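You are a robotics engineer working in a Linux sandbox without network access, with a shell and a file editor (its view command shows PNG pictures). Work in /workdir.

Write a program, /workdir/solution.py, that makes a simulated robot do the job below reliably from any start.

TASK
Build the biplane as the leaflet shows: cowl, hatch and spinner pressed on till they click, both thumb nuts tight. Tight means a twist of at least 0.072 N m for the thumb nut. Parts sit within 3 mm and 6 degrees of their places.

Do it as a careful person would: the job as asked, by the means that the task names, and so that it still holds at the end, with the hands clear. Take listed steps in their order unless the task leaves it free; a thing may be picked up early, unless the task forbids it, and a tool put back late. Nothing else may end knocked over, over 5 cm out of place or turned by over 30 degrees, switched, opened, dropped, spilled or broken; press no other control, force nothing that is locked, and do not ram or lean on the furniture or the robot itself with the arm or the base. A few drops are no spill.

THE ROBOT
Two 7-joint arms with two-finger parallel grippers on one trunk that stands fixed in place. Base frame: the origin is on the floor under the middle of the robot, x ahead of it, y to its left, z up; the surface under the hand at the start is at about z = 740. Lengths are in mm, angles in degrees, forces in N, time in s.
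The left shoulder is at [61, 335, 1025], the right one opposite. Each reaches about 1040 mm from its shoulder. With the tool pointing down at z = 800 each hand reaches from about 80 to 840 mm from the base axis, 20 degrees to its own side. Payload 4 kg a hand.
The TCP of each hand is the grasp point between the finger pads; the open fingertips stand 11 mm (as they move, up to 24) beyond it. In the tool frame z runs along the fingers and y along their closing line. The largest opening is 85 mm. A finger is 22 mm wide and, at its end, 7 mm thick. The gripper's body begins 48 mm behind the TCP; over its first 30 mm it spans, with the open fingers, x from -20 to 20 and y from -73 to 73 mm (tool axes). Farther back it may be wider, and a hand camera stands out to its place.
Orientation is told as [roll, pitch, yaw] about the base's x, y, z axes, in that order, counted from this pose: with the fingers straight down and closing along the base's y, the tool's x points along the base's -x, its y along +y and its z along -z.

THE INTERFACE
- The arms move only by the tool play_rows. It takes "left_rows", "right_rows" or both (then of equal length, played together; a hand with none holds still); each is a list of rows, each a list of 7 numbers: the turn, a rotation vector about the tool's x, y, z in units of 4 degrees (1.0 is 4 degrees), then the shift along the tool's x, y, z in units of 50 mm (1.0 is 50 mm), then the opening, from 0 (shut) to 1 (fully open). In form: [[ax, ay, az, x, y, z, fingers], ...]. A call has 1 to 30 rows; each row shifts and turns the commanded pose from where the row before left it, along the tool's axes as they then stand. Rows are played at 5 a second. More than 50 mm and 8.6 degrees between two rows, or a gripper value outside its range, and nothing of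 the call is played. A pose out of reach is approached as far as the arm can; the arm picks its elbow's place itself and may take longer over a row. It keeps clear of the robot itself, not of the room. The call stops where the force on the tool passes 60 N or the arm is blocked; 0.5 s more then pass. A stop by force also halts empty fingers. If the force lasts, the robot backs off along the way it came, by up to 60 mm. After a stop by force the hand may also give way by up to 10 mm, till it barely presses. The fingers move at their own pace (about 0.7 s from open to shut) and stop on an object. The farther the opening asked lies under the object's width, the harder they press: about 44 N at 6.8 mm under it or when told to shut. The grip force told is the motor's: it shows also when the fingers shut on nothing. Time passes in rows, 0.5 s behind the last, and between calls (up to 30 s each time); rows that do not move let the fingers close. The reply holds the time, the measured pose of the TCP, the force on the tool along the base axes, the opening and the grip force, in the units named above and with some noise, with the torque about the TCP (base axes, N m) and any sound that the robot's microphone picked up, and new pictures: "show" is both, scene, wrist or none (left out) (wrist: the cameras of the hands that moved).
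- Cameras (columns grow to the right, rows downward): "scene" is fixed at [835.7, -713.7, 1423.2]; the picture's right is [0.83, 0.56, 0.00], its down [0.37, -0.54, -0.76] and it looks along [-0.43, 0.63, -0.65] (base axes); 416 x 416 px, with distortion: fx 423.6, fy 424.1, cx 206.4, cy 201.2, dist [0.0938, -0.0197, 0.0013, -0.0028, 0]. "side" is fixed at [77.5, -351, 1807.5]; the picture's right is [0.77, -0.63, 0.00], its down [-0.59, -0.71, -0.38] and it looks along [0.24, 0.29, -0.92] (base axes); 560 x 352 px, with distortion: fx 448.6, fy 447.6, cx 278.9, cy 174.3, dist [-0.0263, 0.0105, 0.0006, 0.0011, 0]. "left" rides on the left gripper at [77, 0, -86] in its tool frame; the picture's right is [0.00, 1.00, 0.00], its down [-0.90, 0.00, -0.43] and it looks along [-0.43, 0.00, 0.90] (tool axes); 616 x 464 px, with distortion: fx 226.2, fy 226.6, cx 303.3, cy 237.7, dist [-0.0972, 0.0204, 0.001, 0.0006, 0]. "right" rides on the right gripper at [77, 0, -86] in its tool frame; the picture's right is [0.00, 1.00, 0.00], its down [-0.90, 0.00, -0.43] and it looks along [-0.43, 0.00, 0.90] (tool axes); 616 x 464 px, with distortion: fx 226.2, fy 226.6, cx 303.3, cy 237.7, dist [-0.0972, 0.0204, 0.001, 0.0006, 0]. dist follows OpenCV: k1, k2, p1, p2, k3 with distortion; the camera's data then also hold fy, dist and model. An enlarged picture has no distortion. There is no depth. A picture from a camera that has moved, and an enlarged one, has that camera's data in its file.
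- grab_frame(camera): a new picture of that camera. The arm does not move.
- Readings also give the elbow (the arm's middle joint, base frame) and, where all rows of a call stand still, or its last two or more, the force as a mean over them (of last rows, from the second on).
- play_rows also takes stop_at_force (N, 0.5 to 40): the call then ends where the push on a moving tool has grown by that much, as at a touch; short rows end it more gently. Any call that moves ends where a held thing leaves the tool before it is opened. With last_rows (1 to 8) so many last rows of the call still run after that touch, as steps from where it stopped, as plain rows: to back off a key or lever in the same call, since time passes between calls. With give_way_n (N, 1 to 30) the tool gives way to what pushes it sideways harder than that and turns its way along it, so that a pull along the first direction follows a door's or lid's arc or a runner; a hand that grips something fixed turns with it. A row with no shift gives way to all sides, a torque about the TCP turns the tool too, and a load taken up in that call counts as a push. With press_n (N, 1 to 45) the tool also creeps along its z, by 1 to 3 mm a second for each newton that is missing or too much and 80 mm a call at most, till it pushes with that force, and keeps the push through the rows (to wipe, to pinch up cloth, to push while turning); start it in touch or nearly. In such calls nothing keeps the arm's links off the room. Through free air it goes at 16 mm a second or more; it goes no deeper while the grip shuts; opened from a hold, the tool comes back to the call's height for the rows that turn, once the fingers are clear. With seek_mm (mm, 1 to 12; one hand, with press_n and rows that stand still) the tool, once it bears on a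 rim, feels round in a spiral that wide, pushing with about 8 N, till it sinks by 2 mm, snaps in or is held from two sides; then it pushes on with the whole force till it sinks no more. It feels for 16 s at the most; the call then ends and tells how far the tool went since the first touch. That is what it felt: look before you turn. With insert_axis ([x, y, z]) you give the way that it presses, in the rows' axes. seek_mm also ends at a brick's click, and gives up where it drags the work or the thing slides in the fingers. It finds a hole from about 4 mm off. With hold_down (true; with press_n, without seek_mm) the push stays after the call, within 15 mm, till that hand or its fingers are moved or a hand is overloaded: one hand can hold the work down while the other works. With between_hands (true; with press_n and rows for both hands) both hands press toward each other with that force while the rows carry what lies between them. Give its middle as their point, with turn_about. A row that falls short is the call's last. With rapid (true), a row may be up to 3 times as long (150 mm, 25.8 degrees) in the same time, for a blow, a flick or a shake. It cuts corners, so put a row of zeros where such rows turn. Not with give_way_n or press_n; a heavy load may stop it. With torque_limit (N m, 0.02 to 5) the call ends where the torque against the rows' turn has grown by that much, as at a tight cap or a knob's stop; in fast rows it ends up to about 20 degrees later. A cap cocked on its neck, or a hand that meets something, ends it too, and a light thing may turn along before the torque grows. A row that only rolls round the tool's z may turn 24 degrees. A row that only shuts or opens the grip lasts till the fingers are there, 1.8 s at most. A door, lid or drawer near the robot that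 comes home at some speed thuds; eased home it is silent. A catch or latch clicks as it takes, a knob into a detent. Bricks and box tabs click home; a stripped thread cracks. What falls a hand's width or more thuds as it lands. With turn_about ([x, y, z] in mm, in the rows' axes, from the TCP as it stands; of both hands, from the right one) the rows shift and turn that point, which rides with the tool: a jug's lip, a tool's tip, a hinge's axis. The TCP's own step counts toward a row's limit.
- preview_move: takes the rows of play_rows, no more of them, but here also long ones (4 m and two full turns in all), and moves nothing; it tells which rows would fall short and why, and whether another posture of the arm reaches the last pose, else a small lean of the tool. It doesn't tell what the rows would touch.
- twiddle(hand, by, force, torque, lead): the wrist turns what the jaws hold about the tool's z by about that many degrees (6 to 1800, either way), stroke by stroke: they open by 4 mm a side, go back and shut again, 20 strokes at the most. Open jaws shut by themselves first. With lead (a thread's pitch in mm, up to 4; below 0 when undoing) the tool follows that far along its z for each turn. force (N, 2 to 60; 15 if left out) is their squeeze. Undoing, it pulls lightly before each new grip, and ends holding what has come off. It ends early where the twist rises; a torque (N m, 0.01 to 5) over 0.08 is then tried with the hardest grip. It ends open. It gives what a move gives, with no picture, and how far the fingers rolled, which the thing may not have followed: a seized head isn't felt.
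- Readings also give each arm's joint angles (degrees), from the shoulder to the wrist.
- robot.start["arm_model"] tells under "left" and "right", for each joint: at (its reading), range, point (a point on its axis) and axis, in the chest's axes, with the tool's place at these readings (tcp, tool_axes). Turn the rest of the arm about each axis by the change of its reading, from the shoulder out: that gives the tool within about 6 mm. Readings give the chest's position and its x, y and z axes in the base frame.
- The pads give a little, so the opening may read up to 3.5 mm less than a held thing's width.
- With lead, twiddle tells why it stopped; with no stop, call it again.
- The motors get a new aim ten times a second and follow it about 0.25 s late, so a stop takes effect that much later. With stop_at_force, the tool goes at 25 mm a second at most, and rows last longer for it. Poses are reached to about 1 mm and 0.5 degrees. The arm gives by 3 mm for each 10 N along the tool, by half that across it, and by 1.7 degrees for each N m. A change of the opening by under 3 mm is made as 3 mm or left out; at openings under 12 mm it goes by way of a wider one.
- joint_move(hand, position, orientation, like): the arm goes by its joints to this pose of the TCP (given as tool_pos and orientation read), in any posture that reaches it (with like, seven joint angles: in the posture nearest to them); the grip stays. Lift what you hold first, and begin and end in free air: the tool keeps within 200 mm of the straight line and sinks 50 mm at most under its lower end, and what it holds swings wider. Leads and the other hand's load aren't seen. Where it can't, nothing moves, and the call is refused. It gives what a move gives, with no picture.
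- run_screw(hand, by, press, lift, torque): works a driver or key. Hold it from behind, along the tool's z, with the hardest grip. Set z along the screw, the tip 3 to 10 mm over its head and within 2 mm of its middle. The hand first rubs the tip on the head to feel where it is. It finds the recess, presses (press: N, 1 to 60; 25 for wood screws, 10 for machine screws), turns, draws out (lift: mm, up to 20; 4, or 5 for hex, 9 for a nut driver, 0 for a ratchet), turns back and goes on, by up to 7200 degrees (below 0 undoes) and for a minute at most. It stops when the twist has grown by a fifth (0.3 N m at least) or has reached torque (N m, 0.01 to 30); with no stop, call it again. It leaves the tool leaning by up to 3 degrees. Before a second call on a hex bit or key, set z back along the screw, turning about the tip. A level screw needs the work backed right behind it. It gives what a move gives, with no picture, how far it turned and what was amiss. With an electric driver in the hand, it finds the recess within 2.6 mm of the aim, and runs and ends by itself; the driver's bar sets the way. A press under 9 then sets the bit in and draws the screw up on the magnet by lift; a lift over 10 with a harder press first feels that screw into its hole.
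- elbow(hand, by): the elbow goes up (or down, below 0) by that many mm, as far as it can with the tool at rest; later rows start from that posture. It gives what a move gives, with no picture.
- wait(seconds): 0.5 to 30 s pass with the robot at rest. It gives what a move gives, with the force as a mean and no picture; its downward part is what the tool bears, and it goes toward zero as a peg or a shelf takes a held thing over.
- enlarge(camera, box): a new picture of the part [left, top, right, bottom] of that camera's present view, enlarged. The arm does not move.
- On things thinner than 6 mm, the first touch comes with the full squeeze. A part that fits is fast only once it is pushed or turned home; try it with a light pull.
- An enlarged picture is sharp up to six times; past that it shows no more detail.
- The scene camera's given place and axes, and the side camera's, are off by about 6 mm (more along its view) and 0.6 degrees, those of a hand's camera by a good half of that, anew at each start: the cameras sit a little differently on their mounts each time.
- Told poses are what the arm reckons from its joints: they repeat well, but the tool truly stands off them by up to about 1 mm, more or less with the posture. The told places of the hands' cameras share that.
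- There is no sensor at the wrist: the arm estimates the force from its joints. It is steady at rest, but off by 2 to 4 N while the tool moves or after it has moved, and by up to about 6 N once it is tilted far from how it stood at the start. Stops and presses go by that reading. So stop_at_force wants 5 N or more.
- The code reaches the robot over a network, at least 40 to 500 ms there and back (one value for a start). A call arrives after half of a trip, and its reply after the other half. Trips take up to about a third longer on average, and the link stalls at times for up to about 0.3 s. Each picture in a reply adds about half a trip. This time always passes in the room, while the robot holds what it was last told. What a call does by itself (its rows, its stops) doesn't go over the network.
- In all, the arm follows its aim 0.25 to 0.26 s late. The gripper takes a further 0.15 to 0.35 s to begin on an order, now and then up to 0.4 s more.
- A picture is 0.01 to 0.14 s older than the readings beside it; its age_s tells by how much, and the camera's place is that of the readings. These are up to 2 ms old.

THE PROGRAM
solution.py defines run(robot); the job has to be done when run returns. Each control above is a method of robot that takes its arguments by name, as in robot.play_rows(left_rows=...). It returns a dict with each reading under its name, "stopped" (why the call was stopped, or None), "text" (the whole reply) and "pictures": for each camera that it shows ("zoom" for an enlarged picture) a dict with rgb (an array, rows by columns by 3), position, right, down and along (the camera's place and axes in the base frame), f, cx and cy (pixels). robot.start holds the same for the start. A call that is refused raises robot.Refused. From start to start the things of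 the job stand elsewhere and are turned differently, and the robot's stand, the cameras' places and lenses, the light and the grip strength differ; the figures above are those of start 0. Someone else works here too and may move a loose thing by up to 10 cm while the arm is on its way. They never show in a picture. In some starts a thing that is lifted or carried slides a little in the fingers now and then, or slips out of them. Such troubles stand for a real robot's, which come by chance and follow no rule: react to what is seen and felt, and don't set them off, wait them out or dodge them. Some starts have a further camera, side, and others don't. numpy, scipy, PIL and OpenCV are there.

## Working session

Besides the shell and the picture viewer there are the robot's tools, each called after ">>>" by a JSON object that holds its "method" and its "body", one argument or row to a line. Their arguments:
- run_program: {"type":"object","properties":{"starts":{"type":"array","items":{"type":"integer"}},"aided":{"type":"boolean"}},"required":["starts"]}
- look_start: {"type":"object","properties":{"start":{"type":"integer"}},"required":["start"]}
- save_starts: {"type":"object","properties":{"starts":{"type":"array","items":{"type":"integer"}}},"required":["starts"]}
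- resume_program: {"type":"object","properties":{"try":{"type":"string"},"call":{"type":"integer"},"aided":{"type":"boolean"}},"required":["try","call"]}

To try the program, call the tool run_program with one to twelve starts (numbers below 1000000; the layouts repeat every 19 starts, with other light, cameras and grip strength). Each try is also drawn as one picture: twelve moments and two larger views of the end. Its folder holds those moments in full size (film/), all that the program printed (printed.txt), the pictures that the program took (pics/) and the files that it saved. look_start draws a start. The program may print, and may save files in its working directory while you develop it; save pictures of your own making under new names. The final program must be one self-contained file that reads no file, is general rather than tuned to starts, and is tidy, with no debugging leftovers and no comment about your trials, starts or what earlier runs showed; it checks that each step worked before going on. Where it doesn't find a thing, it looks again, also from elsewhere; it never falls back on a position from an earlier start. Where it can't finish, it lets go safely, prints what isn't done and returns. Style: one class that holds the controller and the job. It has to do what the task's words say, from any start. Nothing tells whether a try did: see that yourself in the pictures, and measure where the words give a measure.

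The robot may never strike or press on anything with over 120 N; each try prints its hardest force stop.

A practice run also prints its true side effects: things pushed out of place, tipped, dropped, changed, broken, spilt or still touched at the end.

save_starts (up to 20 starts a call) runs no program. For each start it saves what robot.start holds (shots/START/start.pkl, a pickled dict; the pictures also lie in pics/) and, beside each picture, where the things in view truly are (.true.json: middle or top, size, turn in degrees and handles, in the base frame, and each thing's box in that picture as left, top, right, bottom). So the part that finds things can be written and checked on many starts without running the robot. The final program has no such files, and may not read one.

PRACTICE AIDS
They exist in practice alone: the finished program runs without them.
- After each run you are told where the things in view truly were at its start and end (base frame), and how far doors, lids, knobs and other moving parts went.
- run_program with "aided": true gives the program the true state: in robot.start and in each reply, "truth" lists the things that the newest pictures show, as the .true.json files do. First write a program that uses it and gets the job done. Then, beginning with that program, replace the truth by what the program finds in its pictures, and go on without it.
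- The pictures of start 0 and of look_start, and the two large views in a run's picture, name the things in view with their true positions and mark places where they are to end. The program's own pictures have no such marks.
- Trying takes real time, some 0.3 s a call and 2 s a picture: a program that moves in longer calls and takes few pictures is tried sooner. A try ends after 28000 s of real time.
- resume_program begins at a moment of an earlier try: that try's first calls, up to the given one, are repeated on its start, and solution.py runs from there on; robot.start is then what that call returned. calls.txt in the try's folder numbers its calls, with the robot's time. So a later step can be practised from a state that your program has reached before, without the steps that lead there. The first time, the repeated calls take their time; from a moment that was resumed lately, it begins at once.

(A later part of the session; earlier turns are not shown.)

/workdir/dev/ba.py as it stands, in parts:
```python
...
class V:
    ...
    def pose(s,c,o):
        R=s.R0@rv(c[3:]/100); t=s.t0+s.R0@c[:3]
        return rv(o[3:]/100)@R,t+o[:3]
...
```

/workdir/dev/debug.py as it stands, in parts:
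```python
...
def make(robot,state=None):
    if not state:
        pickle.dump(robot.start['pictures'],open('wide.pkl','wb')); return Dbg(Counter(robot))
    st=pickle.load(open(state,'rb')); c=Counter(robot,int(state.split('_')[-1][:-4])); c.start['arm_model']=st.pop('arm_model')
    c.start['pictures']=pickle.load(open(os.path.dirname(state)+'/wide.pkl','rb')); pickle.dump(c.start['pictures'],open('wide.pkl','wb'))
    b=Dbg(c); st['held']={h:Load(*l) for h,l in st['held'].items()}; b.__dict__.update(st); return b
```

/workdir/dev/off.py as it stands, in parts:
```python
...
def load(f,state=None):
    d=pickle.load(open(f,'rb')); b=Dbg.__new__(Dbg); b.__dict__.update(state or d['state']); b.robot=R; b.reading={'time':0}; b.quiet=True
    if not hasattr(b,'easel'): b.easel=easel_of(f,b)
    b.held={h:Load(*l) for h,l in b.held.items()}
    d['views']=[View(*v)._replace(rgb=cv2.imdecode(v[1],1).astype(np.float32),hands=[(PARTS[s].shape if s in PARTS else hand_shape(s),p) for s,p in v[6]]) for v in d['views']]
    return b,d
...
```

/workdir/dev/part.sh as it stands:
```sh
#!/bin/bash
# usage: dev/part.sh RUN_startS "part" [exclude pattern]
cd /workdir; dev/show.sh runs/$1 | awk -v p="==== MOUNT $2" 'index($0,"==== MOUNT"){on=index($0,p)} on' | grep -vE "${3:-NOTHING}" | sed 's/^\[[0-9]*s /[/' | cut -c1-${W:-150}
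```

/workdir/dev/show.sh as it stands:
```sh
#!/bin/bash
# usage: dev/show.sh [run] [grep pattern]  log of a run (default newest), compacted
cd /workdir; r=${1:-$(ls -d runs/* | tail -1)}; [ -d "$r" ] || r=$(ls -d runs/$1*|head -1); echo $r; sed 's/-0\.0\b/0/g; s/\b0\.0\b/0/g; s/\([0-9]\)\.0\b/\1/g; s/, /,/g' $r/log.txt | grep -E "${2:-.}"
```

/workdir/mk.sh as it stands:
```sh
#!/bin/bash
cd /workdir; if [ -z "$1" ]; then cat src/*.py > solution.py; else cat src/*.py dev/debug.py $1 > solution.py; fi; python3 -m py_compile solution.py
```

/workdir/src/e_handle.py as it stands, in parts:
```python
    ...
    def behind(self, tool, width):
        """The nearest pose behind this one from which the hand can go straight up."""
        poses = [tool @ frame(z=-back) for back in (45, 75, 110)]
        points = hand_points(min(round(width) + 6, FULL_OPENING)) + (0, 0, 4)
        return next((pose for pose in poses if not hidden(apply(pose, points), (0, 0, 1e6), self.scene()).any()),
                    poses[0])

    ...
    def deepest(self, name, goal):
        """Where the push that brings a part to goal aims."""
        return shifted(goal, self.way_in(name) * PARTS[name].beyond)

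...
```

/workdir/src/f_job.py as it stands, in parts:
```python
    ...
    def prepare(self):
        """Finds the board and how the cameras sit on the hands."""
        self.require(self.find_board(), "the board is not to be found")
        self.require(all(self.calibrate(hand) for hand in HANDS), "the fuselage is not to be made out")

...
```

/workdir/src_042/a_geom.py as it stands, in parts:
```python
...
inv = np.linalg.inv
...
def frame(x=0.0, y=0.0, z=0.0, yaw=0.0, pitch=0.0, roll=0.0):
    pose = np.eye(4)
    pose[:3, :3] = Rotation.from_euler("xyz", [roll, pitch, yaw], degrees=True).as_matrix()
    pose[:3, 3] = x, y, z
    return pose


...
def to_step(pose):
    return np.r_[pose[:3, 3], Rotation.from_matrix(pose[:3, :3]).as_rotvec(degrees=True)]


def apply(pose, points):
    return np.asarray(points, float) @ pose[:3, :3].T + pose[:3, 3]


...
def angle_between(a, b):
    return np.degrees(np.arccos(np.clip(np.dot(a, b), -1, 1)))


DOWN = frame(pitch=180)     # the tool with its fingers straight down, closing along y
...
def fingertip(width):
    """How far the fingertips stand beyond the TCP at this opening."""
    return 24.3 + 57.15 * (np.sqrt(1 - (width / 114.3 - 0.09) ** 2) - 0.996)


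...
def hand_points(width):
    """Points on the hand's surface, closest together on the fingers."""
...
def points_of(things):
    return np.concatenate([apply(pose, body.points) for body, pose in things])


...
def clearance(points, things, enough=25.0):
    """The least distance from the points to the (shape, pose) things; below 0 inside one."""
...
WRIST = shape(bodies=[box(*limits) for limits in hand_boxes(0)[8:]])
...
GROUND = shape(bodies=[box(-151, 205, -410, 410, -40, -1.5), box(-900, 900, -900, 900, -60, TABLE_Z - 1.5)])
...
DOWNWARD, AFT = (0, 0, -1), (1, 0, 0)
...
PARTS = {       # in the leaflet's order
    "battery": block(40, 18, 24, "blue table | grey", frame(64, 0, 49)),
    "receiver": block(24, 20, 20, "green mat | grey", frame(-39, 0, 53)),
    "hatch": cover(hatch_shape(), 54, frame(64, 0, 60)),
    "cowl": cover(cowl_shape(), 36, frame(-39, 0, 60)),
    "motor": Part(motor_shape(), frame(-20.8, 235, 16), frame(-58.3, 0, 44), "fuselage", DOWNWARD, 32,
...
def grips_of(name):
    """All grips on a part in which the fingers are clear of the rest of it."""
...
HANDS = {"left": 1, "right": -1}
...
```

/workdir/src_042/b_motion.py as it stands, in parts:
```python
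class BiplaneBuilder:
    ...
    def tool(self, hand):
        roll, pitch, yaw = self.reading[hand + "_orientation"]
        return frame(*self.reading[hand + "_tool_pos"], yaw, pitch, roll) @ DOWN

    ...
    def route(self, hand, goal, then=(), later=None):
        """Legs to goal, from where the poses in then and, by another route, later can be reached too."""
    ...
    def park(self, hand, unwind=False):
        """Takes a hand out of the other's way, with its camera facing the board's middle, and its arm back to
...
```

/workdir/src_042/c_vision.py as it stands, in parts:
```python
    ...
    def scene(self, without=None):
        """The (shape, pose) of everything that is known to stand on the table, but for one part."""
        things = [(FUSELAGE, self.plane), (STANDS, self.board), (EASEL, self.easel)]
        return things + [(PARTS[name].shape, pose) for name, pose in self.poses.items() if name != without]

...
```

```bash
cd /workdir; cat > dev/p1.py <<'E'
def run(robot):
    b=make(robot); b.prepare(); b.tried=[]
    name='tailplane'; b.poses[name]=b.board@PARTS[name].stand
    for h in HANDS: b.park(h)
    def g(plan): return to_step(plan.grip.tool@frame(z=fingertip(plan.grip.width))@inv(DOWN)).round().astype(int).tolist()
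    plans=list(b.plans(name,b.poses[name],b.plane@PARTS[name].seat))
    for p in plans:
        print(g(p),p.grip.cost,p.gap)
        for hand in HANDS:
            grasp=p.pose@p.grip.tool; later=b.deepest(name,p.target@p.grip.tool)
            r1=b.route(hand,b.behind(grasp,p.grip.width+p.gap),[grasp]); t1=b.robot.lasttext
            r2=b.route(hand,later); t2=b.robot.lasttext
            r3=b.route(hand,b.behind(grasp,p.grip.width+p.gap),[grasp],later)
            print('  ',hand,bool(r1),bool(r2),bool(r3), '' if r1 else t1[:330].replace('\n',' '), '|', '' if r2 else t2[:330].replace('\n',' '))
E
./mk.sh dev/p1.py; W=190 dev/part.sh 040_start162 "tailplane" "fit" | head -60
```

```text
[c930] ==== MOUNT tailplane
[c940] PLAN tailplane left grip [15,-30,4,-24,24,88] gap 16 from [70.5,305,12,0,0,0] lean 30 to [148.4,0.8,60,0,0,0.1] 1.6s
[c946] fingers left 0 -> 40.5 29.4
[c949] UNWIND left True [3.1,62,38.5,65.5,-61.7,83.8,132.9]
   c951 play_rows {'heard': 'thud'}
[c951] DROPPED tailplane row 20 at [-72,382,253]
[c952] !! TROUBLE tailplane RuntimeError('the tailplane was dropped for a test')
[c963] PLANE [0.4,0.3,0,0,0,0.1] True
[c971] rec134 tailplane 0.99 [-84.2,346.4,0.9,0.6,-0.3,110.7] awk 1 2.2s
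[c1000] NO PLAN tailplane 4.0s
[c1001] PLAN tailplane left grip [15,0,1,0,0,90] gap 16 from [-84.2,346.4,1,0,0,110.7] lean 0 to None 0.1s
[c1007] fingers left 0 -> 42 29.4
[c1008] LAY DOWN tailplane
[c1013] push stopped left [-0.6,-0.5,-4.3] dF [0,0,3] w 42
[c1013] RELEASE tailplane at [71.2,305.5,12.3,-0.1,-0.1,-0.2] awk 0
[c1014] fingers left 52 -> 52.4 0
[c1023] rec136 tailplane 0.95 [70.9,304.9,12.2,0,-0.6,-0.1] awk 1 3.1s
[c1033] PLAN tailplane left grip [15,-30,4,-24,24,88] gap 16 from [70.8,304.9,12.3,0,0,-0.1] lean 30 to [148.4,0.7,60,0,0,0.1] 1.1s
[c1039] fingers left 0 -> 40.5 29.6
[c1041] UNWIND left True [-1.4,59.7,27,65,-52.9,78.3,129]
[c1047] !! TROUBLE tailplane RuntimeError('the arm did not get to the plane')
[c1047] LAY DOWN tailplane
[c1053] push stopped left [-0.1,1,-4.8] dF [1,-2,1] w 40.5
[c1053] RELEASE tailplane at [70.7,304.1,12.8,0,-0.2,-0.1] awk 0
[c1054] fingers left 50.5 -> 50.8 0.1
[c1066] PLANE [0.4,0.3,0,0,0,0.1] True
[c1074] rec140 tailplane 0.96 [70.2,305.4,12.6,0,-0.6,-2.3] awk 1 3.1s
[c1084] PLAN tailplane left grip [15,-30,4,-24,24,88] gap 16 from [70.1,305.4,12.8,0,0,-2.3] lean 30 to [148.4,0.6,60,0,0,0.1] 1.0s
[c1090] fingers left 0 -> 40.5 29.4
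[c1092] UNWIND left True [-5.1,59.4,19,63,-45.9,76.7,127.2]
[c1098] !! TROUBLE tailplane RuntimeError('the arm did not get to the plane')
[c1098] LAY DOWN tailplane
[c1104] push stopped left [0.8,-0.4,-6.3] dF [-2,0,3] w 40
[c1104] RELEASE tailplane at [69.6,305.3,14.3,-0.1,0.2,0.1] awk 0
[c1105] fingers left 50.5 -> 50.4 0.1
[c1117] PLANE [0.6,0.4,0,0,0,0.1] True
[c1125] rec144 tailplane 0.94 [70.2,309.3,12.4,0,-0.5,-6.5] awk 1 3.2s
[c1138] PLAN tailplane left grip [15,-30,4,-24,24,88] gap 16 from [70.2,309.3,12.6,0,0,-6.5] lean 30 to [148.6,0.6,60,0,0,0.1] 1.6s
[c1144] fingers left 0 -> 40.5 29.8
[c1146] UNWIND left True [-6,60.4,17.6,60.2,-43.5,78.9,128.8]
[c1152] !! TROUBLE tailplane RuntimeError('the arm did not get to the plane')
[c1152] LAY DOWN tailplane
[c1158] push stopped left [0,0.4,-4.7] dF [0,0,2] w 40.5
[c1158] RELEASE tailplane at [70.7,304.7,12.7,0.1,-0.2,-0.3] awk 0
[c1159] fingers left 50.5 -> 50.8 0
[c1171] PLANE [0.4,0.5,0,0,0,0.1] True
[c1179] rec148 tailplane 0.95 [70.3,306.6,12.8,0,-0.5,-2.6] awk 1 3.5s
[c1189] PLAN tailplane left grip [15,-30,4,-24,24,88] gap 16 from [70.2,306.6,12.9,0,0,-2.6] lean 30 to [148.4,0.8,60,0,0,0.1] 1.2s
[c1195] fingers left 0 -> 40.5 29.7
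[c1197] UNWIND left True [-5.6,59.3,17.8,63.1,-44.9,76.3,127.2]
[c1203] !! TROUBLE tailplane RuntimeError('the arm did not get to the plane')
[c1203] LAY DOWN tailplane
[c1209] push stopped left [-0.4,-0.6,-5.1] dF [0,0,4] w 40
[c1209] RELEASE tailplane at [70.8,305.5,13.1,-0.1,0.2,0.3] awk 0
[c1210] fingers left 50.5 -> 50.8 0.1
[c1222] PLANE [0.4,0.6,0,0,0,0.1] True
[c1230] rec152 tailplane 0.95 [70.3,306.9,12.6,0,-0.5,-1.9] awk 1 3.0s
[c1240] PLAN tailplane left grip [15,-30,4,-24,24,88] gap 16 from [70.3,306.9,12.8,0,0,-1.9] lean 30 to [148.4,0.8,60,0,0,0.1] 1.0s
[c1246] fingers left 0 -> 40.5 29.7
[c1248] UNWIND left True [-5.3,59.4,18.8,62.9,-45.8,76.8,126.7]
```

>>> {"method": "run_program", "body": {
  "starts": [181]
}}

```text
start 181: the program ran to its end; ended at 71 s after 58 calls; force stops 0; side effects: none; picture: runs/043_start181/film.png
truly, at the start (base frame, mm): lower wing middle [743.0, 332.0, 768.0], turned -90.0 degrees; lower wing middle [663.0, -261.0, 768.0], turned -90.0 degrees; wing strut middle [676.0, 170.0, 799.0], turned -90.0 degrees; wing strut middle [676.0, -100.0, 799.0], turned -90.0 degrees; upper wing middle [743.0, -205.0, 768.0], turned -90.0 degrees; tailplane middle [664.0, 340.0, 766.0], turned -90.0 degrees; tail fin middle [745.0, 214.0, 781.0], turned -90.0 degrees; micro receiver middle [453.0, 335.0, 762.0], turned -71.0 degrees; two-cell battery middle [544.0, -219.0, 764.0], turned 99.0 degrees; nose motor middle [537.0, 270.0, 768.0], turned -90.0 degrees; small propeller middle [559.0, 370.0, 782.0], turned -90.0 degrees; thumb nut middle [490.0, -198.0, 758.0], turned -64.0 degrees; thumb nut middle [453.0, -116.0, 758.0], turned -145.0 degrees; top cowl middle [439.0, -34.0, 761.0],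 turned -14.0 degrees; canopy hatch middle [436.0, -276.0, 766.0], turned -14.0 degrees; spinner cone middle [519.0, -305.0, 781.0], turned -90.0 degrees
truly, at the end (base frame, mm): lower wing middle [743.0, 332.0, 768.0], turned -90.0 degrees; lower wing middle [663.0, -261.0, 768.0], turned -90.0 degrees; wing strut middle [676.0, 170.0, 799.0], turned -90.0 degrees; wing strut middle [676.0, -100.0, 799.0], turned -90.0 degrees; upper wing middle [743.0, -205.0, 768.0], turned -90.0 degrees; tailplane middle [664.0, 340.0, 766.0], turned -90.0 degrees; tail fin middle [745.0, 214.0, 781.0], turned -90.0 degrees; micro receiver middle [453.0, 335.0, 762.0], turned -71.0 degrees; two-cell battery middle [544.0, -219.0, 764.0], turned 99.0 degrees; nose motor middle [537.0, 270.0, 768.0], turned -90.0 degrees; small propeller middle [559.0, 370.0, 782.0], turned -90.0 degrees; thumb nut middle [490.0, -198.0, 758.0], turned -64.0 degrees; thumb nut middle [453.0, -116.0, 758.0], turned -145.0 degrees; top cowl middle [439.0, -34.0, 761.0], turned -14.0 degrees; canopy hatch middle [436.0, -276.0, 766.0], turned -14.0 degrees; spinner cone middle [519.0, -305.0, 781.0], turned -90.0 degrees
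[15, 0, 1, 0, 0, 90] 0.0 16
   left True False False  | left hand would fall short: row 5, 6 (row 5: joint 4 at its end (1 is at the shoulder); short by 49.0 mm and 16.0 degrees; no clear posture reaches the last pose from here; it does with the tool turned by [0.0, -15.0, 0.0] degrees about the base axes)
   right False False False right hand would fall short: row 2, 3, 4 (row 2: joint 4 at its end (1 is at the shoulder); short by 239.0 mm and 0.0 degrees; no clear posture reaches the last pose from here) | right hand would fall short: row 2, 3 (row 2: joint 4 at its end (1 is at the shoulder); short by 85.0 mm and 0.0 degrees; no clear posture reaches the last pose from here; it does with the tool turned by [0.0, -30.0, 0.0] degrees about the base axes)
[15, 0, 1, 0, 0, -90] 0.0 16
   left True False False  | left hand would fall short: row 2, 3 (row 2: joint 4 at its end (1 is at the shoulder); short by 49.0 mm and 0.0 degrees; no clear posture reaches the last pose from here; it does with the tool turned by [0.0, -15.0, 0.0] degrees about the base axes)
   right False False False right hand would fall short: row 5, 6, 7, 8 (row 5: joint 4 at its end (1 is at the shoulder); short by 79.0 mm and 17.0 degrees; no clear posture reaches the last pose from here) | right hand would fall short: row 6, 7 (row 6: joint 4 at its end (1 is at the shoulder); short by 86.0 mm and 28.0 degrees; no clear posture reaches the last pose from here; it does with the tool turned by [21.0, -21.0, 0.0] degrees about the base axes)
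```

```bash
cd /workdir; cat > dev/t14.py <<'E'
exec(open('/workdir/dev/off.py').read())
f=sorted(glob.glob('/workdir/runs/042_start181/f104*.pkl'))[0]
b,d=load(f); b.tried=[]
st=pickle.load(open('/workdir/runs/042_start181/state_311.pkl','rb')); am=st.pop('arm_model'); b.__dict__.update(st)
print(am['left']['point'],am['left']['tcp'])
def g(grip): return to_step(grip.tool@frame(z=fingertip(grip.width))@inv(DOWN)).round().astype(int).tolist()
name='tailplane'
seat=b.plane@PARTS[name].seat
things=b.scene(name)+[(GROUND,b.board)]
for grip in grips_of(name):
    tool=seat@grip.tool
    if angle_between(tool[:3,2],DOWNWARD)<46 and tool[1,2]<-0.01 and tool[1,0]>0:
        t2=b.poses[name]@grip.tool
        print(g(grip), grip.cost, round(angle_between(tool[:3,2],DOWNWARD)), [float(round(clearance(apply(t,hand_points(48)),things,3),1)) for t in (tool,t2)], round(clearance(points_of(things),[(WRIST,tool)],3),1))
E
python3 dev/t14.py; grep -n "tailplane" runs/009_start10/log.txt | head -8 | cut -c1-200
```

```text
[[60.0, 330.0, -128.4], [59.0, 335.3, 0.0], [87.3, 347.2, 208.2], [114.5, 347.0, 416.9], [304.2, 263.5, 394.3], [401.8, 223.9, 382.5], [401.7, 223.8, 215.1]] [401.8, 223.9, 73.0]
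[15, -1, 1, -35, -35, -85] 0.0 45 [-5.7, 3.0] 3
[15, 0, 3, -35, -35, -85] 2.0 45 [-4.2, 3.0] 3
[15, 2, -2, -35, -35, -85] 6.0 45 [-5.3, 3.0] 3
[15, 4, -1, -35, -35, -85] 8.0 45 [-3.9, 3.0] 3
[15, -5, 5, -35, -35, -85] 6.0 45 [-2.1, 3.0] 3
[15, 6, -6, -35, -35, -85] 12.0 45 [-5.0, 0.8] 3
[15, 7, -4, -35, -35, -85] 14.0 45 [-3.6, 2.2] 3
[15, -1, 1, -24, -24, -88] 0.0 30 [-3.5, 3.0] 3
[15, 0, 3, -24, -24, -88] 2.0 30 [-1.7, 3.0] 3
[15, 4, -1, -24, -24, -88] 6.0 30 [-3.2, 3.0] 3
[15, 5, 0, -24, -24, -88] 8.0 30 [-1.5, 3.0] 3
[15, -5, 4, -24, -24, -88] 6.0 30 [-1.0, 3.0] 3
[15, 8, -4, -24, -24, -88] 12.0 30 [-3.0, 3.0] 3
[15, 9, -2, -24, -24, -88] 14.0 30 [-1.9, 3.0] 3
[15, 0, 1, -12, -12, -89] 0.0 15 [-0.9, 3.0] 3
[15, 0, 3, -12, -12, -89] 2.0 15 [1.1, 3.0] 3
[15, 4, 0, -12, -12, -89] 6.0 15 [-1.0, 3.0] 3
[15, 5, 2, -12, -12, -89] 8.0 15 [0.5, 3.0] 3
[15, -5, 2, -12, -12, -89] 6.0 15 [0.4, 3.0] 3
[15, 9, -2, -12, -12, -89] 12.0 15 [-1.3, 3.0] 3
[15, -16, 1, -35, -35, -85] 25.0 45 [-5.7, 3.0] 3
[15, -15, 3, -35, -35, -85] 27.0 45 [-4.2, 3.0] 3
[15, -13, 4, -35, -35, -85] 29.0 45 [-2.8, 3.0] 3
[15, -12, 6, -35, -35, -85] 31.0 45 [-1.4, 3.0] 3
[15, -13, -2, -35, -35, -85] 31.0 45 [-9.2, 3.0] 3
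[15, -11, -1, -35, -35, -85] 33.0 45 [-7.8, 3.0] 3
[15, -10, 1, -35, -35, -85] 35.0 45 [-6.4, 3.0] 3
[15, -8, 2, -35, -35, -85] 37.0 45 [-5.0, 3.0] 3
[15, -20, 5, -35, -35, -85] 31.0 45 [-2.1, 3.0] 3
[15, -18, 6, -35, -35, -85] 33.0 45 [-0.7, 3.0] 3
[15, -9, -6, -35, -35, -85] 37.0 45 [-9.7, 0.8] 3
[15, -8, -4, -35, -35, -85] 39.0 45 [-9.4, 2.2] 3
[15, -6, -3, -35, -35, -85] 41.0 45 [-9.9, 3.0] 3
[15, -5, -1, -35, -35, -85] 43.0 45 [-8.5, 3.0] 3
[15, -16, 1, -24, -24, -88] 25.0 30 [-3.5, 3.0] 3
[15, -15, 3, -24, -24, -88] 27.0 30 [-1.7, 3.0] 3
[15, -14, 5, -24, -24, -88] 29.0 30 [-0.0, 3.0] 3
[15, -11, -1, -24, -24, -88] 31.0 30 [-6.0, 3.0] 3
[15, -10, 0, -24, -24, -88] 33.0 30 [-4.2, 3.0] 3
[15, -9, 2, -24, -24, -88] 35.0 30 [-2.5, 3.0] 3
[15, -7, -4, -24, -24, -88] 37.0 30 [-8.5, 3.0] 3
[15, -6, -2, -24, -24, -88] 39.0 30 [-6.7, 3.0] 3
[15, -5, 0, -24, -24, -88] 41.0 30 [-5.0, 3.0] 3
[15, -15, 1, -12, -12, -89] 25.0 15 [-0.9, 3.0] 3
[15, -15, 3, -12, -12, -89] 27.0 15 [1.1, 3.0] 3
[15, -11, 0, -12, -12, -89] 31.0 15 [-2.2, 3.0] 3
[15, -10, 2, -12, -12, -89] 33.0 15 [-0.2, 3.0] 3
[15, -6, -2, -12, -12, -89] 37.0 15 [-3.5, 3.0] 3
[15, -5, 0, -12, -12, -89] 39.0 15 [-1.5, 3.0] 3
```

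```bash
cd /workdir; for f in runs/0[23]*/log.txt runs/04[012]*/log.txt; do grep -H -B3 "TROUBLE.*slipped" $f | grep -E "held thing|slipped|heard" | sed 's/runs.//; s/.log.txt//' | cut -c1-210; done | awk 'length>0' | tail -60
```

```text
029_start101-   c351 play_rows {'stopped': 'stopped in row 10 (left hand): the held thing left the tool', 'heard': 'thud'}
029_start101:[614s c352] !! TROUBLE propeller RuntimeError('the propeller slipped out of the fingers')
029_start101-   c1033 play_rows {'stopped': 'stopped in row 16 (right hand): the held thing left the tool', 'heard': 'thud'}
029_start101:[1676s c1034] !! TROUBLE left wing RuntimeError('the left wing slipped out of the fingers')
031_start101-   c418 play_rows {'stopped': 'stopped in row 6 (right hand): the held thing left the tool', 'heard': 'thud'}
031_start101:[730s c419] !! TROUBLE spinner RuntimeError('the spinner slipped out of the fingers')
031_start101-   c460 play_rows {'stopped': 'stopped in row 10 (right hand): the held thing left the tool', 'heard': 'thud'}
031_start101:[816s c461] !! TROUBLE spinner RuntimeError('the spinner slipped out of the fingers')
031_start113-   c404 play_rows {'stopped': 'stopped in row 11 (left hand): the held thing left the tool', 'heard': 'thud'}
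031_start113:[627s c405] !! TROUBLE tailplane RuntimeError('the tailplane slipped out of the fingers')
033_start134-   c119 play_rows {'stopped': 'stopped in row 8 (right hand): the held thing left the tool', 'heard': 'thud'}
033_start134:[181s c120] !! TROUBLE battery RuntimeError('the battery slipped out of the fingers')
033_start139-   c387 play_rows {'stopped': 'stopped in row 7 (left hand): the held thing left the tool'}
033_start139:[676s c388] !! TROUBLE tailplane RuntimeError('the tailplane slipped out of the fingers')
033_start142-   c682 play_rows {'stopped': 'stopped in row 7 (right hand): the held thing left the tool'}
033_start142:[1181s c683] !! TROUBLE right nut RuntimeError('the right nut slipped out of the fingers')
033_start144-   c128 play_rows {'stopped': 'stopped in row 5 (right hand): the held thing left the tool', 'heard': 'thud'}
033_start144:[234s c129] !! TROUBLE battery RuntimeError('the battery slipped out of the fingers')
033_start144-   c594 play_rows {'stopped': 'stopped in row 8 (left hand): the held thing left the tool', 'heard': 'thud'}
033_start144:[1088s c595] !! TROUBLE fin RuntimeError('the fin slipped out of the fingers')
033_start151-   c379 play_rows {'stopped': 'stopped in row 2 (left hand): the held thing left the tool'}
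033_start151:[611s c380] !! TROUBLE tailplane RuntimeError('the tailplane slipped out of the fingers')
040_start155-   c1359 play_rows {'stopped': 'stopped in row 5 (right hand): the held thing left the tool'}
040_start155:[2381s c1360] !! TROUBLE right wing RuntimeError('the right wing slipped out of the fingers')
040_start158-   c125 play_rows {'stopped': 'stopped in row 3 (right hand): the held thing left the tool'}
040_start158:[182s c126] !! TROUBLE battery RuntimeError('the battery slipped out of the fingers')
040_start158-   c833 play_rows {'stopped': 'stopped in row 9 (right hand): the held thing left the tool', 'heard': 'thud'}
040_start158:[1275s c834] !! TROUBLE right wing RuntimeError('the right wing slipped out of the fingers')
040_start160-   c1046 play_rows {'stopped': 'stopped in row 1 (right hand): the held thing left the tool'}
040_start160:[1952s c1047] !! TROUBLE right wing RuntimeError('the right wing slipped out of the fingers')
040_start161-   c123 play_rows {'stopped': 'stopped in row 7 (right hand): the held thing left the tool'}
040_start161:[192s c124] !! TROUBLE battery RuntimeError('the battery slipped out of the fingers')
040_start161-   c1330 play_rows {'stopped': 'stopped in row 2 (left hand): the held thing left the tool'}
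040_start161:[2407s c1331] !! TROUBLE left wing RuntimeError('the left wing slipped out of the fingers')
041_start169-   c227 play_rows {'stopped': 'stopped in row 13 (right hand): the held thing left the tool', 'heard': 'thud'}
041_start169:[432s c228] !! TROUBLE cowl RuntimeError('the cowl slipped out of the fingers')
041_start172-   c479 play_rows {'stopped': 'stopped in row 7 (left hand): the held thing left the tool', 'heard': 'thud'}
041_start172:[1057s c480] !! TROUBLE tailplane RuntimeError('the tailplane slipped out of the fingers')
041_start174-   c205 play_rows {'stopped': 'stopped in row 15 (right hand): the held thing left the tool', 'heard': 'thud'}
041_start174:[347s c206] !! TROUBLE hatch RuntimeError('the hatch slipped out of the fingers')
041_start174-   c449 play_rows {'stopped': 'stopped in row 22 (right hand): the held thing left the tool'}
041_start174:[952s c450] !! TROUBLE hatch RuntimeError('the hatch slipped out of the fingers')
041_start175-   c454 play_rows {'stopped': 'stopped in row 5 (left hand): the held thing left the tool'}
041_start175:[781s c455] !! TROUBLE fin RuntimeError('the fin slipped out of the fingers')
041_start175-   c770 play_rows {'stopped': 'stopped in row 13 (right hand): the held thing left the tool', 'heard': 'thud'}
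041_start175:[1286s c771] !! TROUBLE left nut RuntimeError('the left nut slipped out of the fingers')
042_start177-   c154 play_rows {'stopped': 'stopped in row 11 (left hand): the held thing left the tool', 'heard': 'thud'}
042_start177:[267s c155] !! TROUBLE receiver RuntimeError('the receiver slipped out of the fingers')
042_start178-   c819 play_rows {'stopped': 'stopped in row 5 (right hand): the held thing left the tool'}
042_start178:[1553s c820] !! TROUBLE right strut RuntimeError('the right strut slipped out of the fingers')
042_start182-   c658 play_rows {'stopped': 'stopped in row 1 (right hand): the held thing left the tool'}
042_start182:[1282s c659] !! TROUBLE right wing RuntimeError('the right wing slipped out of the fingers')
042_start183-   c239 play_rows {'stopped': 'stopped in row 3 (left hand): the held thing left the tool'}
042_start183:[424s c240] !! TROUBLE receiver RuntimeError('the receiver slipped out of the fingers')
042_start184-   c160 play_rows {'stopped': 'stopped in row 11 (right hand): the held thing left the tool', 'heard': 'thud'}
042_start184:[275s c161] !! TROUBLE battery RuntimeError('the battery slipped out of the fingers')
042_start184-   c580 play_rows {'stopped': 'stopped in row 14 (left hand): the held thing left the tool'}
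042_start184:[1100s c581] !! TROUBLE tailplane RuntimeError('the tailplane slipped out of the fingers')
042_start186-   c707 play_rows {'stopped': 'stopped in row 16 (left hand): the held thing left the tool', 'heard': 'thud'}
042_start186:[1106s c708] !! TROUBLE left nut RuntimeError('the left nut slipped out of the fingers')
```

```bash
cd /workdir; for s in 177 187 184 185 180; do echo "== $s"; grep -E "DROPPED (fin|tailplane)|rec[0-9]+ (fin|tailplane)|PLAN (fin|tailplane)|NUDGE|nudged|TROUBLE (fin|tailplane)|FAILED" runs/042_start$s/log.txt | sed 's/^\[[0-9]*s /[/; s/\.0\b//g; s/, /,/g' | cut -c1-150 | head -22; done
```

```text
== 177
[c455] PLAN tailplane left grip [15,0,1,0,0,90] gap 16 from [70.5,305,12,0,0,0] lean 0 to [149.5,2.5,60,0,0,0.6] 2.1s
[c464] DROPPED tailplane row 8 at [193,37,174]
[c465] !! TROUBLE tailplane RuntimeError('the tailplane was dropped for a test')
[c484] rec111 tailplane 0.97 [154.7,96.3,0.9,0,0.6,1.8] awk 1 4.5s
[c486] PLAN tailplane left grip [15,0,1,0,0,90] gap 16 from [154.7,96.3,0.8,-0,-0,1.8] lean 0 to [148.3,1.2,60,0,0,0.3] 1.9s
[c518] PLAN fin left grip [5,0,18,0,0,0] gap 16 from [163.2,178.6,11,0,0,0] lean 0 to [165.7,1,66,0,0,0.4] 1.1s
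[c527] DROPPED fin row 4 at [169,73,202]
[c528] !! TROUBLE fin RuntimeError('the fin was dropped for a test')
[c567] rec129 fin 0.81 [257.5,135.6,-9,-44.4,-99.1,98.5] awk 150 3.8s
[c567] NO PLAN fin 0.0s
[c567] NO PLAN fin 0.1s
[c569] NO PLAN fin 0.1s
[c569] NO PLAN fin 0.0s
[c569] NUDGE fin
[c569] nudged False
[c569] !! TROUBLE fin RuntimeError('no hand can get at the fin')
[c586] rec132 fin 0.82 [257.2,135.6,-9.6,-43.8,-98.9,98.4] awk 150 4.2s
[c586] NO PLAN fin 0.0s
[c586] NO PLAN fin 0.1s
[c588] NO PLAN fin 0.1s
[c588] NO PLAN fin 0.0s
[c588] NUDGE fin
== 187
[c422] PLAN tailplane left grip [15,0,1,0,0,90] gap 16 from [70.5,305,12,0,0,-0] lean 0 to [149.1,0.3,60,0,0,0.4] 2.1s
[c431] DROPPED tailplane row 6 at [165,101,174]
[c432] !! TROUBLE tailplane RuntimeError('the tailplane was dropped for a test')
[c453] rec124 tailplane 0.94 [138.6,153.2,4.1,14,-22.3,63.4] awk 50 28.7s
[c453] NO PLAN tailplane 1.3s
[c453] NO PLAN tailplane 1.3s
[c455] NO PLAN tailplane 1.4s
[c455] NO PLAN tailplane 0.0s
[c455] NUDGE tailplane
[c461] nudged True
[c469] rec125 tailplane 0.93 [156.3,118.4,3.2,9,-11.1,48.3] awk 28 33.9s
[c471] PLAN tailplane left grip [15,5,1,0,0,90] gap 16 from [156.3,118.4,3.2,9,-11.1,48.3] lean 14 to [149.4,0.5,60,0,0,0.3] 1.5s
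[c503] PLAN fin left grip [5,0,18,0,0,0] gap 16 from [163.2,178.6,11,0,0,-0] lean 0 to [167.5,0.6,66,0,0,0.2] 1.2s
[c506] !! TROUBLE fin RuntimeError('the fin is not where it was')
[c528] rec139 fin 0.78 [212,212.2,2.3,-79.8,77.6,-59.1] awk 162 16.8s
[c528] NO PLAN fin 0.0s
[c528] NO PLAN fin 0.1s
[c530] NO PLAN fin 0.1s
[c530] NO PLAN fin 0.0s
[c530] NUDGE fin
[c535] nudged True
[c544] rec140 fin 0.71 [200.2,180.6,6.5,-78.8,93.5,-68.5] awk 166 17.4s
== 184
[c474] NUDGE motor
[c474] nudged False
[c493] NUDGE motor
[c493] nudged False
[c512] NUDGE motor
[c512] nudged False
[c531] NUDGE motor
[c531] nudged False
[c550] NUDGE motor
[c550] nudged False
[c550] FAILED motor
[c571] PLAN tailplane left grip [15,0,1,0,0,90] gap 16 from [70.5,305,12,0,0,0] lean 0 to [148.6,2,60,0,0,0.1] 2.3s
[c581] !! TROUBLE tailplane RuntimeError('the tailplane slipped out of the fingers')
[c602] rec122 tailplane 0.90 [219.5,0.8,-10.6,-0.1,0.3,2.6] awk 1 6.4s
[c602] NO PLAN tailplane 2.0s
[c602] NO PLAN tailplane 0.0s
[c602] NUDGE tailplane
[c607] nudged True
[c615] rec123 tailplane 0.87 [216.8,-34.5,-11.6,0.1,-0.2,6.2] awk 0 5.3s
[c615] NO PLAN tailplane 2.0s
[c615] NO PLAN tailplane 0.0s
[c615] NUDGE tailplane
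== 185
[c710] FAILED propeller
[c773] NUDGE spinner
[c773] nudged False
[c795] NUDGE spinner
[c795] nudged False
[c817] NUDGE spinner
[c817] nudged False
[c839] NUDGE spinner
[c839] nudged False
[c861] NUDGE spinner
[c861] nudged False
[c883] NUDGE spinner
[c883] nudged False
[c883] FAILED spinner
[c909] PLAN tailplane left grip [15,0,1,0,0,90] gap 16 from [70.5,305,12,0,0,0] lean 0 to [148.3,-0.2,60,0,0,-0.1] 2.5s
[c918] DROPPED tailplane row 3 at [125,204,174]
[c919] !! TROUBLE tailplane RuntimeError('the tailplane was dropped for a test')
[c938] rec249 tailplane 0.93 [92.5,241,9.3,8.6,-1,-0.9] awk 10 29.0s
[c938] NO PLAN tailplane 1.8s
[c938] NO PLAN tailplane 0.0s
[c938] NUDGE tailplane
[c943] nudged True
== 180
[c418] NUDGE propeller
[c423] nudged True
[c435] NUDGE propeller
[c440] nudged True
[c448] NUDGE propeller
[c453] nudged True
[c549] PLAN tailplane left grip [15,0,1,0,0,90] gap 16 from [70.5,305,12,0,0,0] lean 0 to [149.5,-2,60,0,0,-0] 2.5s
[c581] PLAN fin left grip [5,0,18,0,0,0] gap 16 from [163.2,178.6,11,0,0,0] lean 0 to [167.1,-1.6,66,0,0,-0.1] 1.1s
[c590] DROPPED fin row 6 at [172,-2,203]
[c591] !! TROUBLE fin RuntimeError('the fin was dropped for a test')
[c611] rec132 fin 0.42 [177.4,32.5,2.1,-83.4,-40.2,40] awk 150 13.1s
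[c627] rec138 fin 0.80 [161.2,67.7,3,92.2,-0.4,0.8] awk 152 3.3s
[c627] NO PLAN fin 0.0s
[c632] PLAN fin right grip [-0,-2,-12,-69,69,69] gap 16 from [161.2,67.7,2.3,90,0.2,0.2] lean 0 to None 0.4s
[c635] !! TROUBLE fin RuntimeError('the fin is not where it was')
[c663] rec143 fin 0.77 [161.5,67.8,2.2,90.3,-0.3,-0.1] awk 150 12.4s
[c663] NO PLAN fin 0.0s
[c668] PLAN fin right grip [-0,-2,-12,-69,69,69] gap 16 from [161.5,67.8,2.1,90,-0.2,-0.2] lean 0 to None 0.3s
[c671] !! TROUBLE fin RuntimeError('the fin is not where it was')
[c699] rec148 fin 0.70 [161.3,68.1,2.4,91.7,-1.1,0.5] awk 152 16.9s
[c699] NO PLAN fin 0.0s
[c704] PLAN fin right grip [-0,-2,-12,-69,69,69] gap 16 from [161.3,68.1,1.9,90,-0.3,-0.3] lean 0 to None 0.4s
```

```bash
cd /workdir; W=175 dev/part.sh 042_start185 "motor" "fit.*fuselage\|fingers" | tail -14; W=175 dev/part.sh 042_start185 "propeller" | head -24; echo; W=175 dev/part.sh 042_start179 "propeller" | head -14; grep "DONE motor" runs/042_start179/log.txt
```

```text
[c377] fit91 fuselage 0.95 doubt 0.24 d [-2.4,0.2,-0.4,0,-0.2,0]
[c377] fit92 motor 0.91 doubt 0.09 d [-0.9,0.4,1,0.1,-0.2,0]
[c378] feed clearance 2.88
[c385] push stopped left [0,0.1,-36.1] dF [0,0,0] w 22
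[c386] wiggle 1.6 [-0.1,0.6,-2.8] [0,0,0]
[c388] push stopped left [0.2,0.1,-4.6] dF [-1,1,1] w 22
[c389] RELEASE motor rel seat [-0.3,-0.1,0.7,-180,0.5,0.2]
[c390] fingers left 32 -> 31.7 0
[c394] fit93 fuselage 0.96 doubt 0.57 d [0.3,-0.2,0.1,0,-0.1,0]
[c394] fit94 fuselage 0.95 doubt 0.25 d [-2.2,-0.3,-0.3,0,-0.2,-0.2]
[c394] fit95 fuselage 0.95 doubt 0.25 d [-2.4,-0.2,-0.4,0.1,0,-0.2]
[c394] fit96 motor 0.94 doubt 0.14 d [-0.1,0.3,0,-0.3,-2,0]
[c394] ==== DONE motor True rel seat [-0.2,0.3,0.9,179.6,0,3.3]
[c394] CHECKPOINT before propeller call 394 real 688 cpu 82
[c394] ==== MOUNT propeller
[c398] PLAN propeller left grip [-4,0,-7,0,0,0] gap 16 from [-14.8,335,30,0,0,0] lean 0 to [-85.8,0.1,44,0,0,0.1] 0.5s
[c401] fit97 propeller 0.90 doubt 0.18 d [0.3,0.7,0,0,0,-0.3]
[c404] fingers left 0 -> 79.6 23.6
[c404] way out [-18,0,0]
[c410] watch True [-184,-150,149] [0.4,-22,65.7]
[c413] fit98 motor 0.95 doubt 0.41 d [-1.2,0,-0.1,0,0,0]
[c413] fit99 motor 0.00 doubt inf d [0,0,0,0,0,0]
[c413] fit100 motor 0.00 doubt inf d [0,0,0,0,0,0]
[c413] fit101 propeller 0.64 doubt 0.29 d [-0.8,0.3,0.7,0,0.6,0]
[c413] fit102 propeller 0.67 doubt 0.29 d [-0.6,0.4,0.5,-0.2,0.5,-0.1]
[c413] fit103 propeller 0.67 doubt 0.26 d [0.1,0.1,-0.1,0,-0.1,0]
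[c413] fit104 propeller 0.50 doubt 0.42 d [3.3,0.1,-4.1,-0.1,8.2,0]
[c413] fit105 propeller 0.49 doubt 0.33 d [-0.1,0,0.1,0,0.2,0]
[c413] fit106 propeller 0.69 doubt 0.23 d [-1.1,0.3,1.1,0,-11.4,0]
[c413] fit107 propeller 0.69 doubt 0.20 d [0,0.1,-0.1,0,-0.3,0]
[c413] fit108 propeller 0.43 doubt 0.46 d [3.5,0.3,-4.2,-0.5,19.5,-0.1]
[c413] fit109 propeller 0.47 doubt 0.38 d [0.2,0,-0.3,0.3,1.1,0]
[c413] fit110 propeller 0.52 doubt 0.22 d [-1.4,0.1,1.2,2.2,-13.1,0]
[c413] fit111 propeller 0.53 doubt 0.20 d [0.1,0,0,0.1,-0.4,0]
[c413] !! TROUBLE propeller RuntimeError('the propeller lies askew in the fingers')
[c414] fingers right 91.1 -> 85.1 0.1
[c415] UNWIND right False [-10.5,-12,-35.7,141.4,-37.2,36.9,-111.8]
[c417] LAY DOWN propeller

[c716] ==== MOUNT propeller
[c720] PLAN propeller left grip [-4,0,-7,0,0,0] gap 16 from [-14.8,335,30,0,0,0] lean 0 to [-85.9,0.5,44,0,0,-0.1] 0.7s
[c723] fit172 propeller 0.93 doubt 0.17 d [-1,-0.9,0,0,0,-0.1]
[c726] fingers left 0 -> 79.6 25.3
[c726] way out [-18,0,0]
[c732] watch True [-185,-149,149] [-0.2,-22.2,65]
[c735] fit173 motor 0.97 doubt 0.39 d [-1,0.2,-0.1,0,0,0]
[c735] fit174 motor 0.00 doubt inf d [0,0,0,0,0,0]
[c735] fit175 motor 0.00 doubt inf d [0,0,0,0,0,0]
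[c735] fit176 propeller 0.75 doubt 0.19 d [-0.3,-0.4,-0.1,0.2,0,-0.3]
[c735] fit177 propeller 0.78 doubt 0.20 d [-0.2,-0.5,-0.1,0.5,0.2,-0.2]
[c735] fit178 propeller 0.80 doubt 0.18 d [0,-0.1,0,0,0,0]
[c735] fit179 propeller 0.77 doubt 0.20 d [0.5,-0.4,-1,0.5,11.9,0]
[c735] fit180 propeller 0.75 doubt 0.22 d [-0.1,-0.1,0.1,0.1,0.7,0]
[1291s c716] ==== DONE motor True rel seat [-0.2, -0.2, 0.6, -179.9, -0.7, -3.2]
```

```bash
cd /workdir; grep -n "fit[0-9]* fin" runs/042_start180/log.txt | head -8 | cut -c1-140; ls runs/042_start180/f13[89]* runs/042_start180/f14[01]*; grep -n "def scene" -A12 src/c_vision.py; grep -n "def find_board" -A42 src/c_vision.py
```

```text
255:[1199s c584] fit129 fin 0.84 doubt 0.25 d [0.5, 1.1, -0.0, 0.0, -0.0, 2.7]
271:[1311s c635] fit139 fin 0.00 doubt inf d [0.0, -0.0, 0.0, 0.0, -0.0, 0.0]
272:[1311s c635] fit140 fin 0.00 doubt inf d [0.0, -0.0, 0.0, 0.0, -0.0, 0.0]
281:[1389s c671] fit144 fin 0.00 doubt inf d [-0.0, -0.0, 0.0, -0.0, 0.0, 0.0]
282:[1389s c671] fit145 fin 0.00 doubt inf d [-0.0, -0.0, 0.0, -0.0, 0.0, 0.0]
291:[1472s c707] fit149 fin 0.00 doubt inf d [0.0, 0.0, 0.0, 0.0, -0.0, -0.0]
292:[1472s c707] fit150 fin 0.00 doubt inf d [0.0, 0.0, 0.0, 0.0, -0.0, -0.0]
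301:[1558s c743] fit154 fin 0.00 doubt inf d [0.0, 0.0, 0.0, 0.0, -0.0, -0.0]
runs/042_start180/f138_Rfin.pkl
runs/042_start180/f138_Rfin_0.jpg
runs/042_start180/f138_Rfin_1.jpg
runs/042_start180/f139_fin.pkl
runs/042_start180/f139_fin_0.jpg
runs/042_start180/f140_fin.pkl
runs/042_start180/f140_fin_0.jpg
runs/042_start180/f141_fuselage.pkl
runs/042_start180/f141_fuselage_0.jpg
runs/042_start180/f141_fuselage_1.jpg
58:    def scene(self, without=None):
59-        """The (shape, pose) of everything that is known to stand on the table, but for one part."""
60-        things = [(FUSELAGE, self.plane), (STANDS, self.board), (EASEL, self.easel)]
61-        return things + [(PARTS[name].shape, pose) for name, pose in self.poses.items() if name != without]
62-
63-    def in_the_way(self, view, what):
64-        """What may hide a part or the fuselage in a picture."""
65-        return [thing for thing in self.scene() + view.hands if thing[0] is not shape_of(what)]
66-
67-    def edge_points(self, view, body, pose, others, spacing):
68-        """Points on the edges of a shape that the picture should show, and the edges' directions."""
69-        edges = [body.edges]
70-        for cloud in body.rounds:
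223:    def find_board(self):
224-        height = MAT_HEIGHT
225-        views = [self.view(hand, self.wide[hand]) for hand in HANDS]
226-        for x in (None, 520, 380, 650):
227-            if x is not None:
228-                for hand, side in HANDS.items():
229-                    self.travel(hand, frame(x, side * 220, height + 380) @ DOWN)
230-                views = [self.look(hand) for hand in HANDS]
231-            self.board, merit = self.match_board(views, height)
232-            self.plane, self.easel = self.board, self.board @ frame(230, 15, TABLE_Z)
233-            if merit > 0.45:
234-                self.poses = {name: self.board @ part.stand for name, part in PARTS.items()
235-                              if part.stand is not None}
236-                return True
237-        return False
238-
239-    def find_easel(self, view):
240-        """Takes note of where the easel stands behind the board, if a picture from high above shows it."""
241-        fits = [self.fit([view], "easel", self.board @ frame(265, y, TABLE_Z), (15, 25, 0.5, 0.2, 0.5, 6))
242-                for y in (-60, 0, 60, 120)]
243-        best = max(fits, key=lambda fit: fit.support)
244-        if best.score > 0.85 and best.support > 50:
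245-            self.easel = best.pose
246-
247-    def calibrate(self, hand):
248-        """Finds how the camera really sits on the hand, and the board's pose, from several views of
249-        the fuselage."""
250-        side = HANDS[hand]
251-        self.park(self.other(hand))
252-        sightings = []
253-        for yaw, tilt in ((30, 0), (120, 0), (210, 0), (120, 28), (30, 28), (90, -12), (180, 20)):
254-            if len(sightings) == 5:
255-                break
256-            target = apply(self.board, (30, 0, 70))
257-            yaw = self.bearing(hand, self.board) + side * (yaw + 20)
258-            if not self.travel(hand, self.viewpoint(hand, target, 260, yaw, tilt)):
259-                continue
260-            self.wait()
261-            view = self.look(hand, apply(self.board, box(-66, 150, -30, 30, 60, 112)), 5)
262-            fit = self.fit([view], "fuselage", self.board, (5, 5, 5, 0.6, 0.6, 1.2))
263-            if fit.score > 0.6:
264-                sightings.append((view.camera, inv(self.eye(view)) @ fit.pose))
265-                self.solve_mount(hand, sightings)
```

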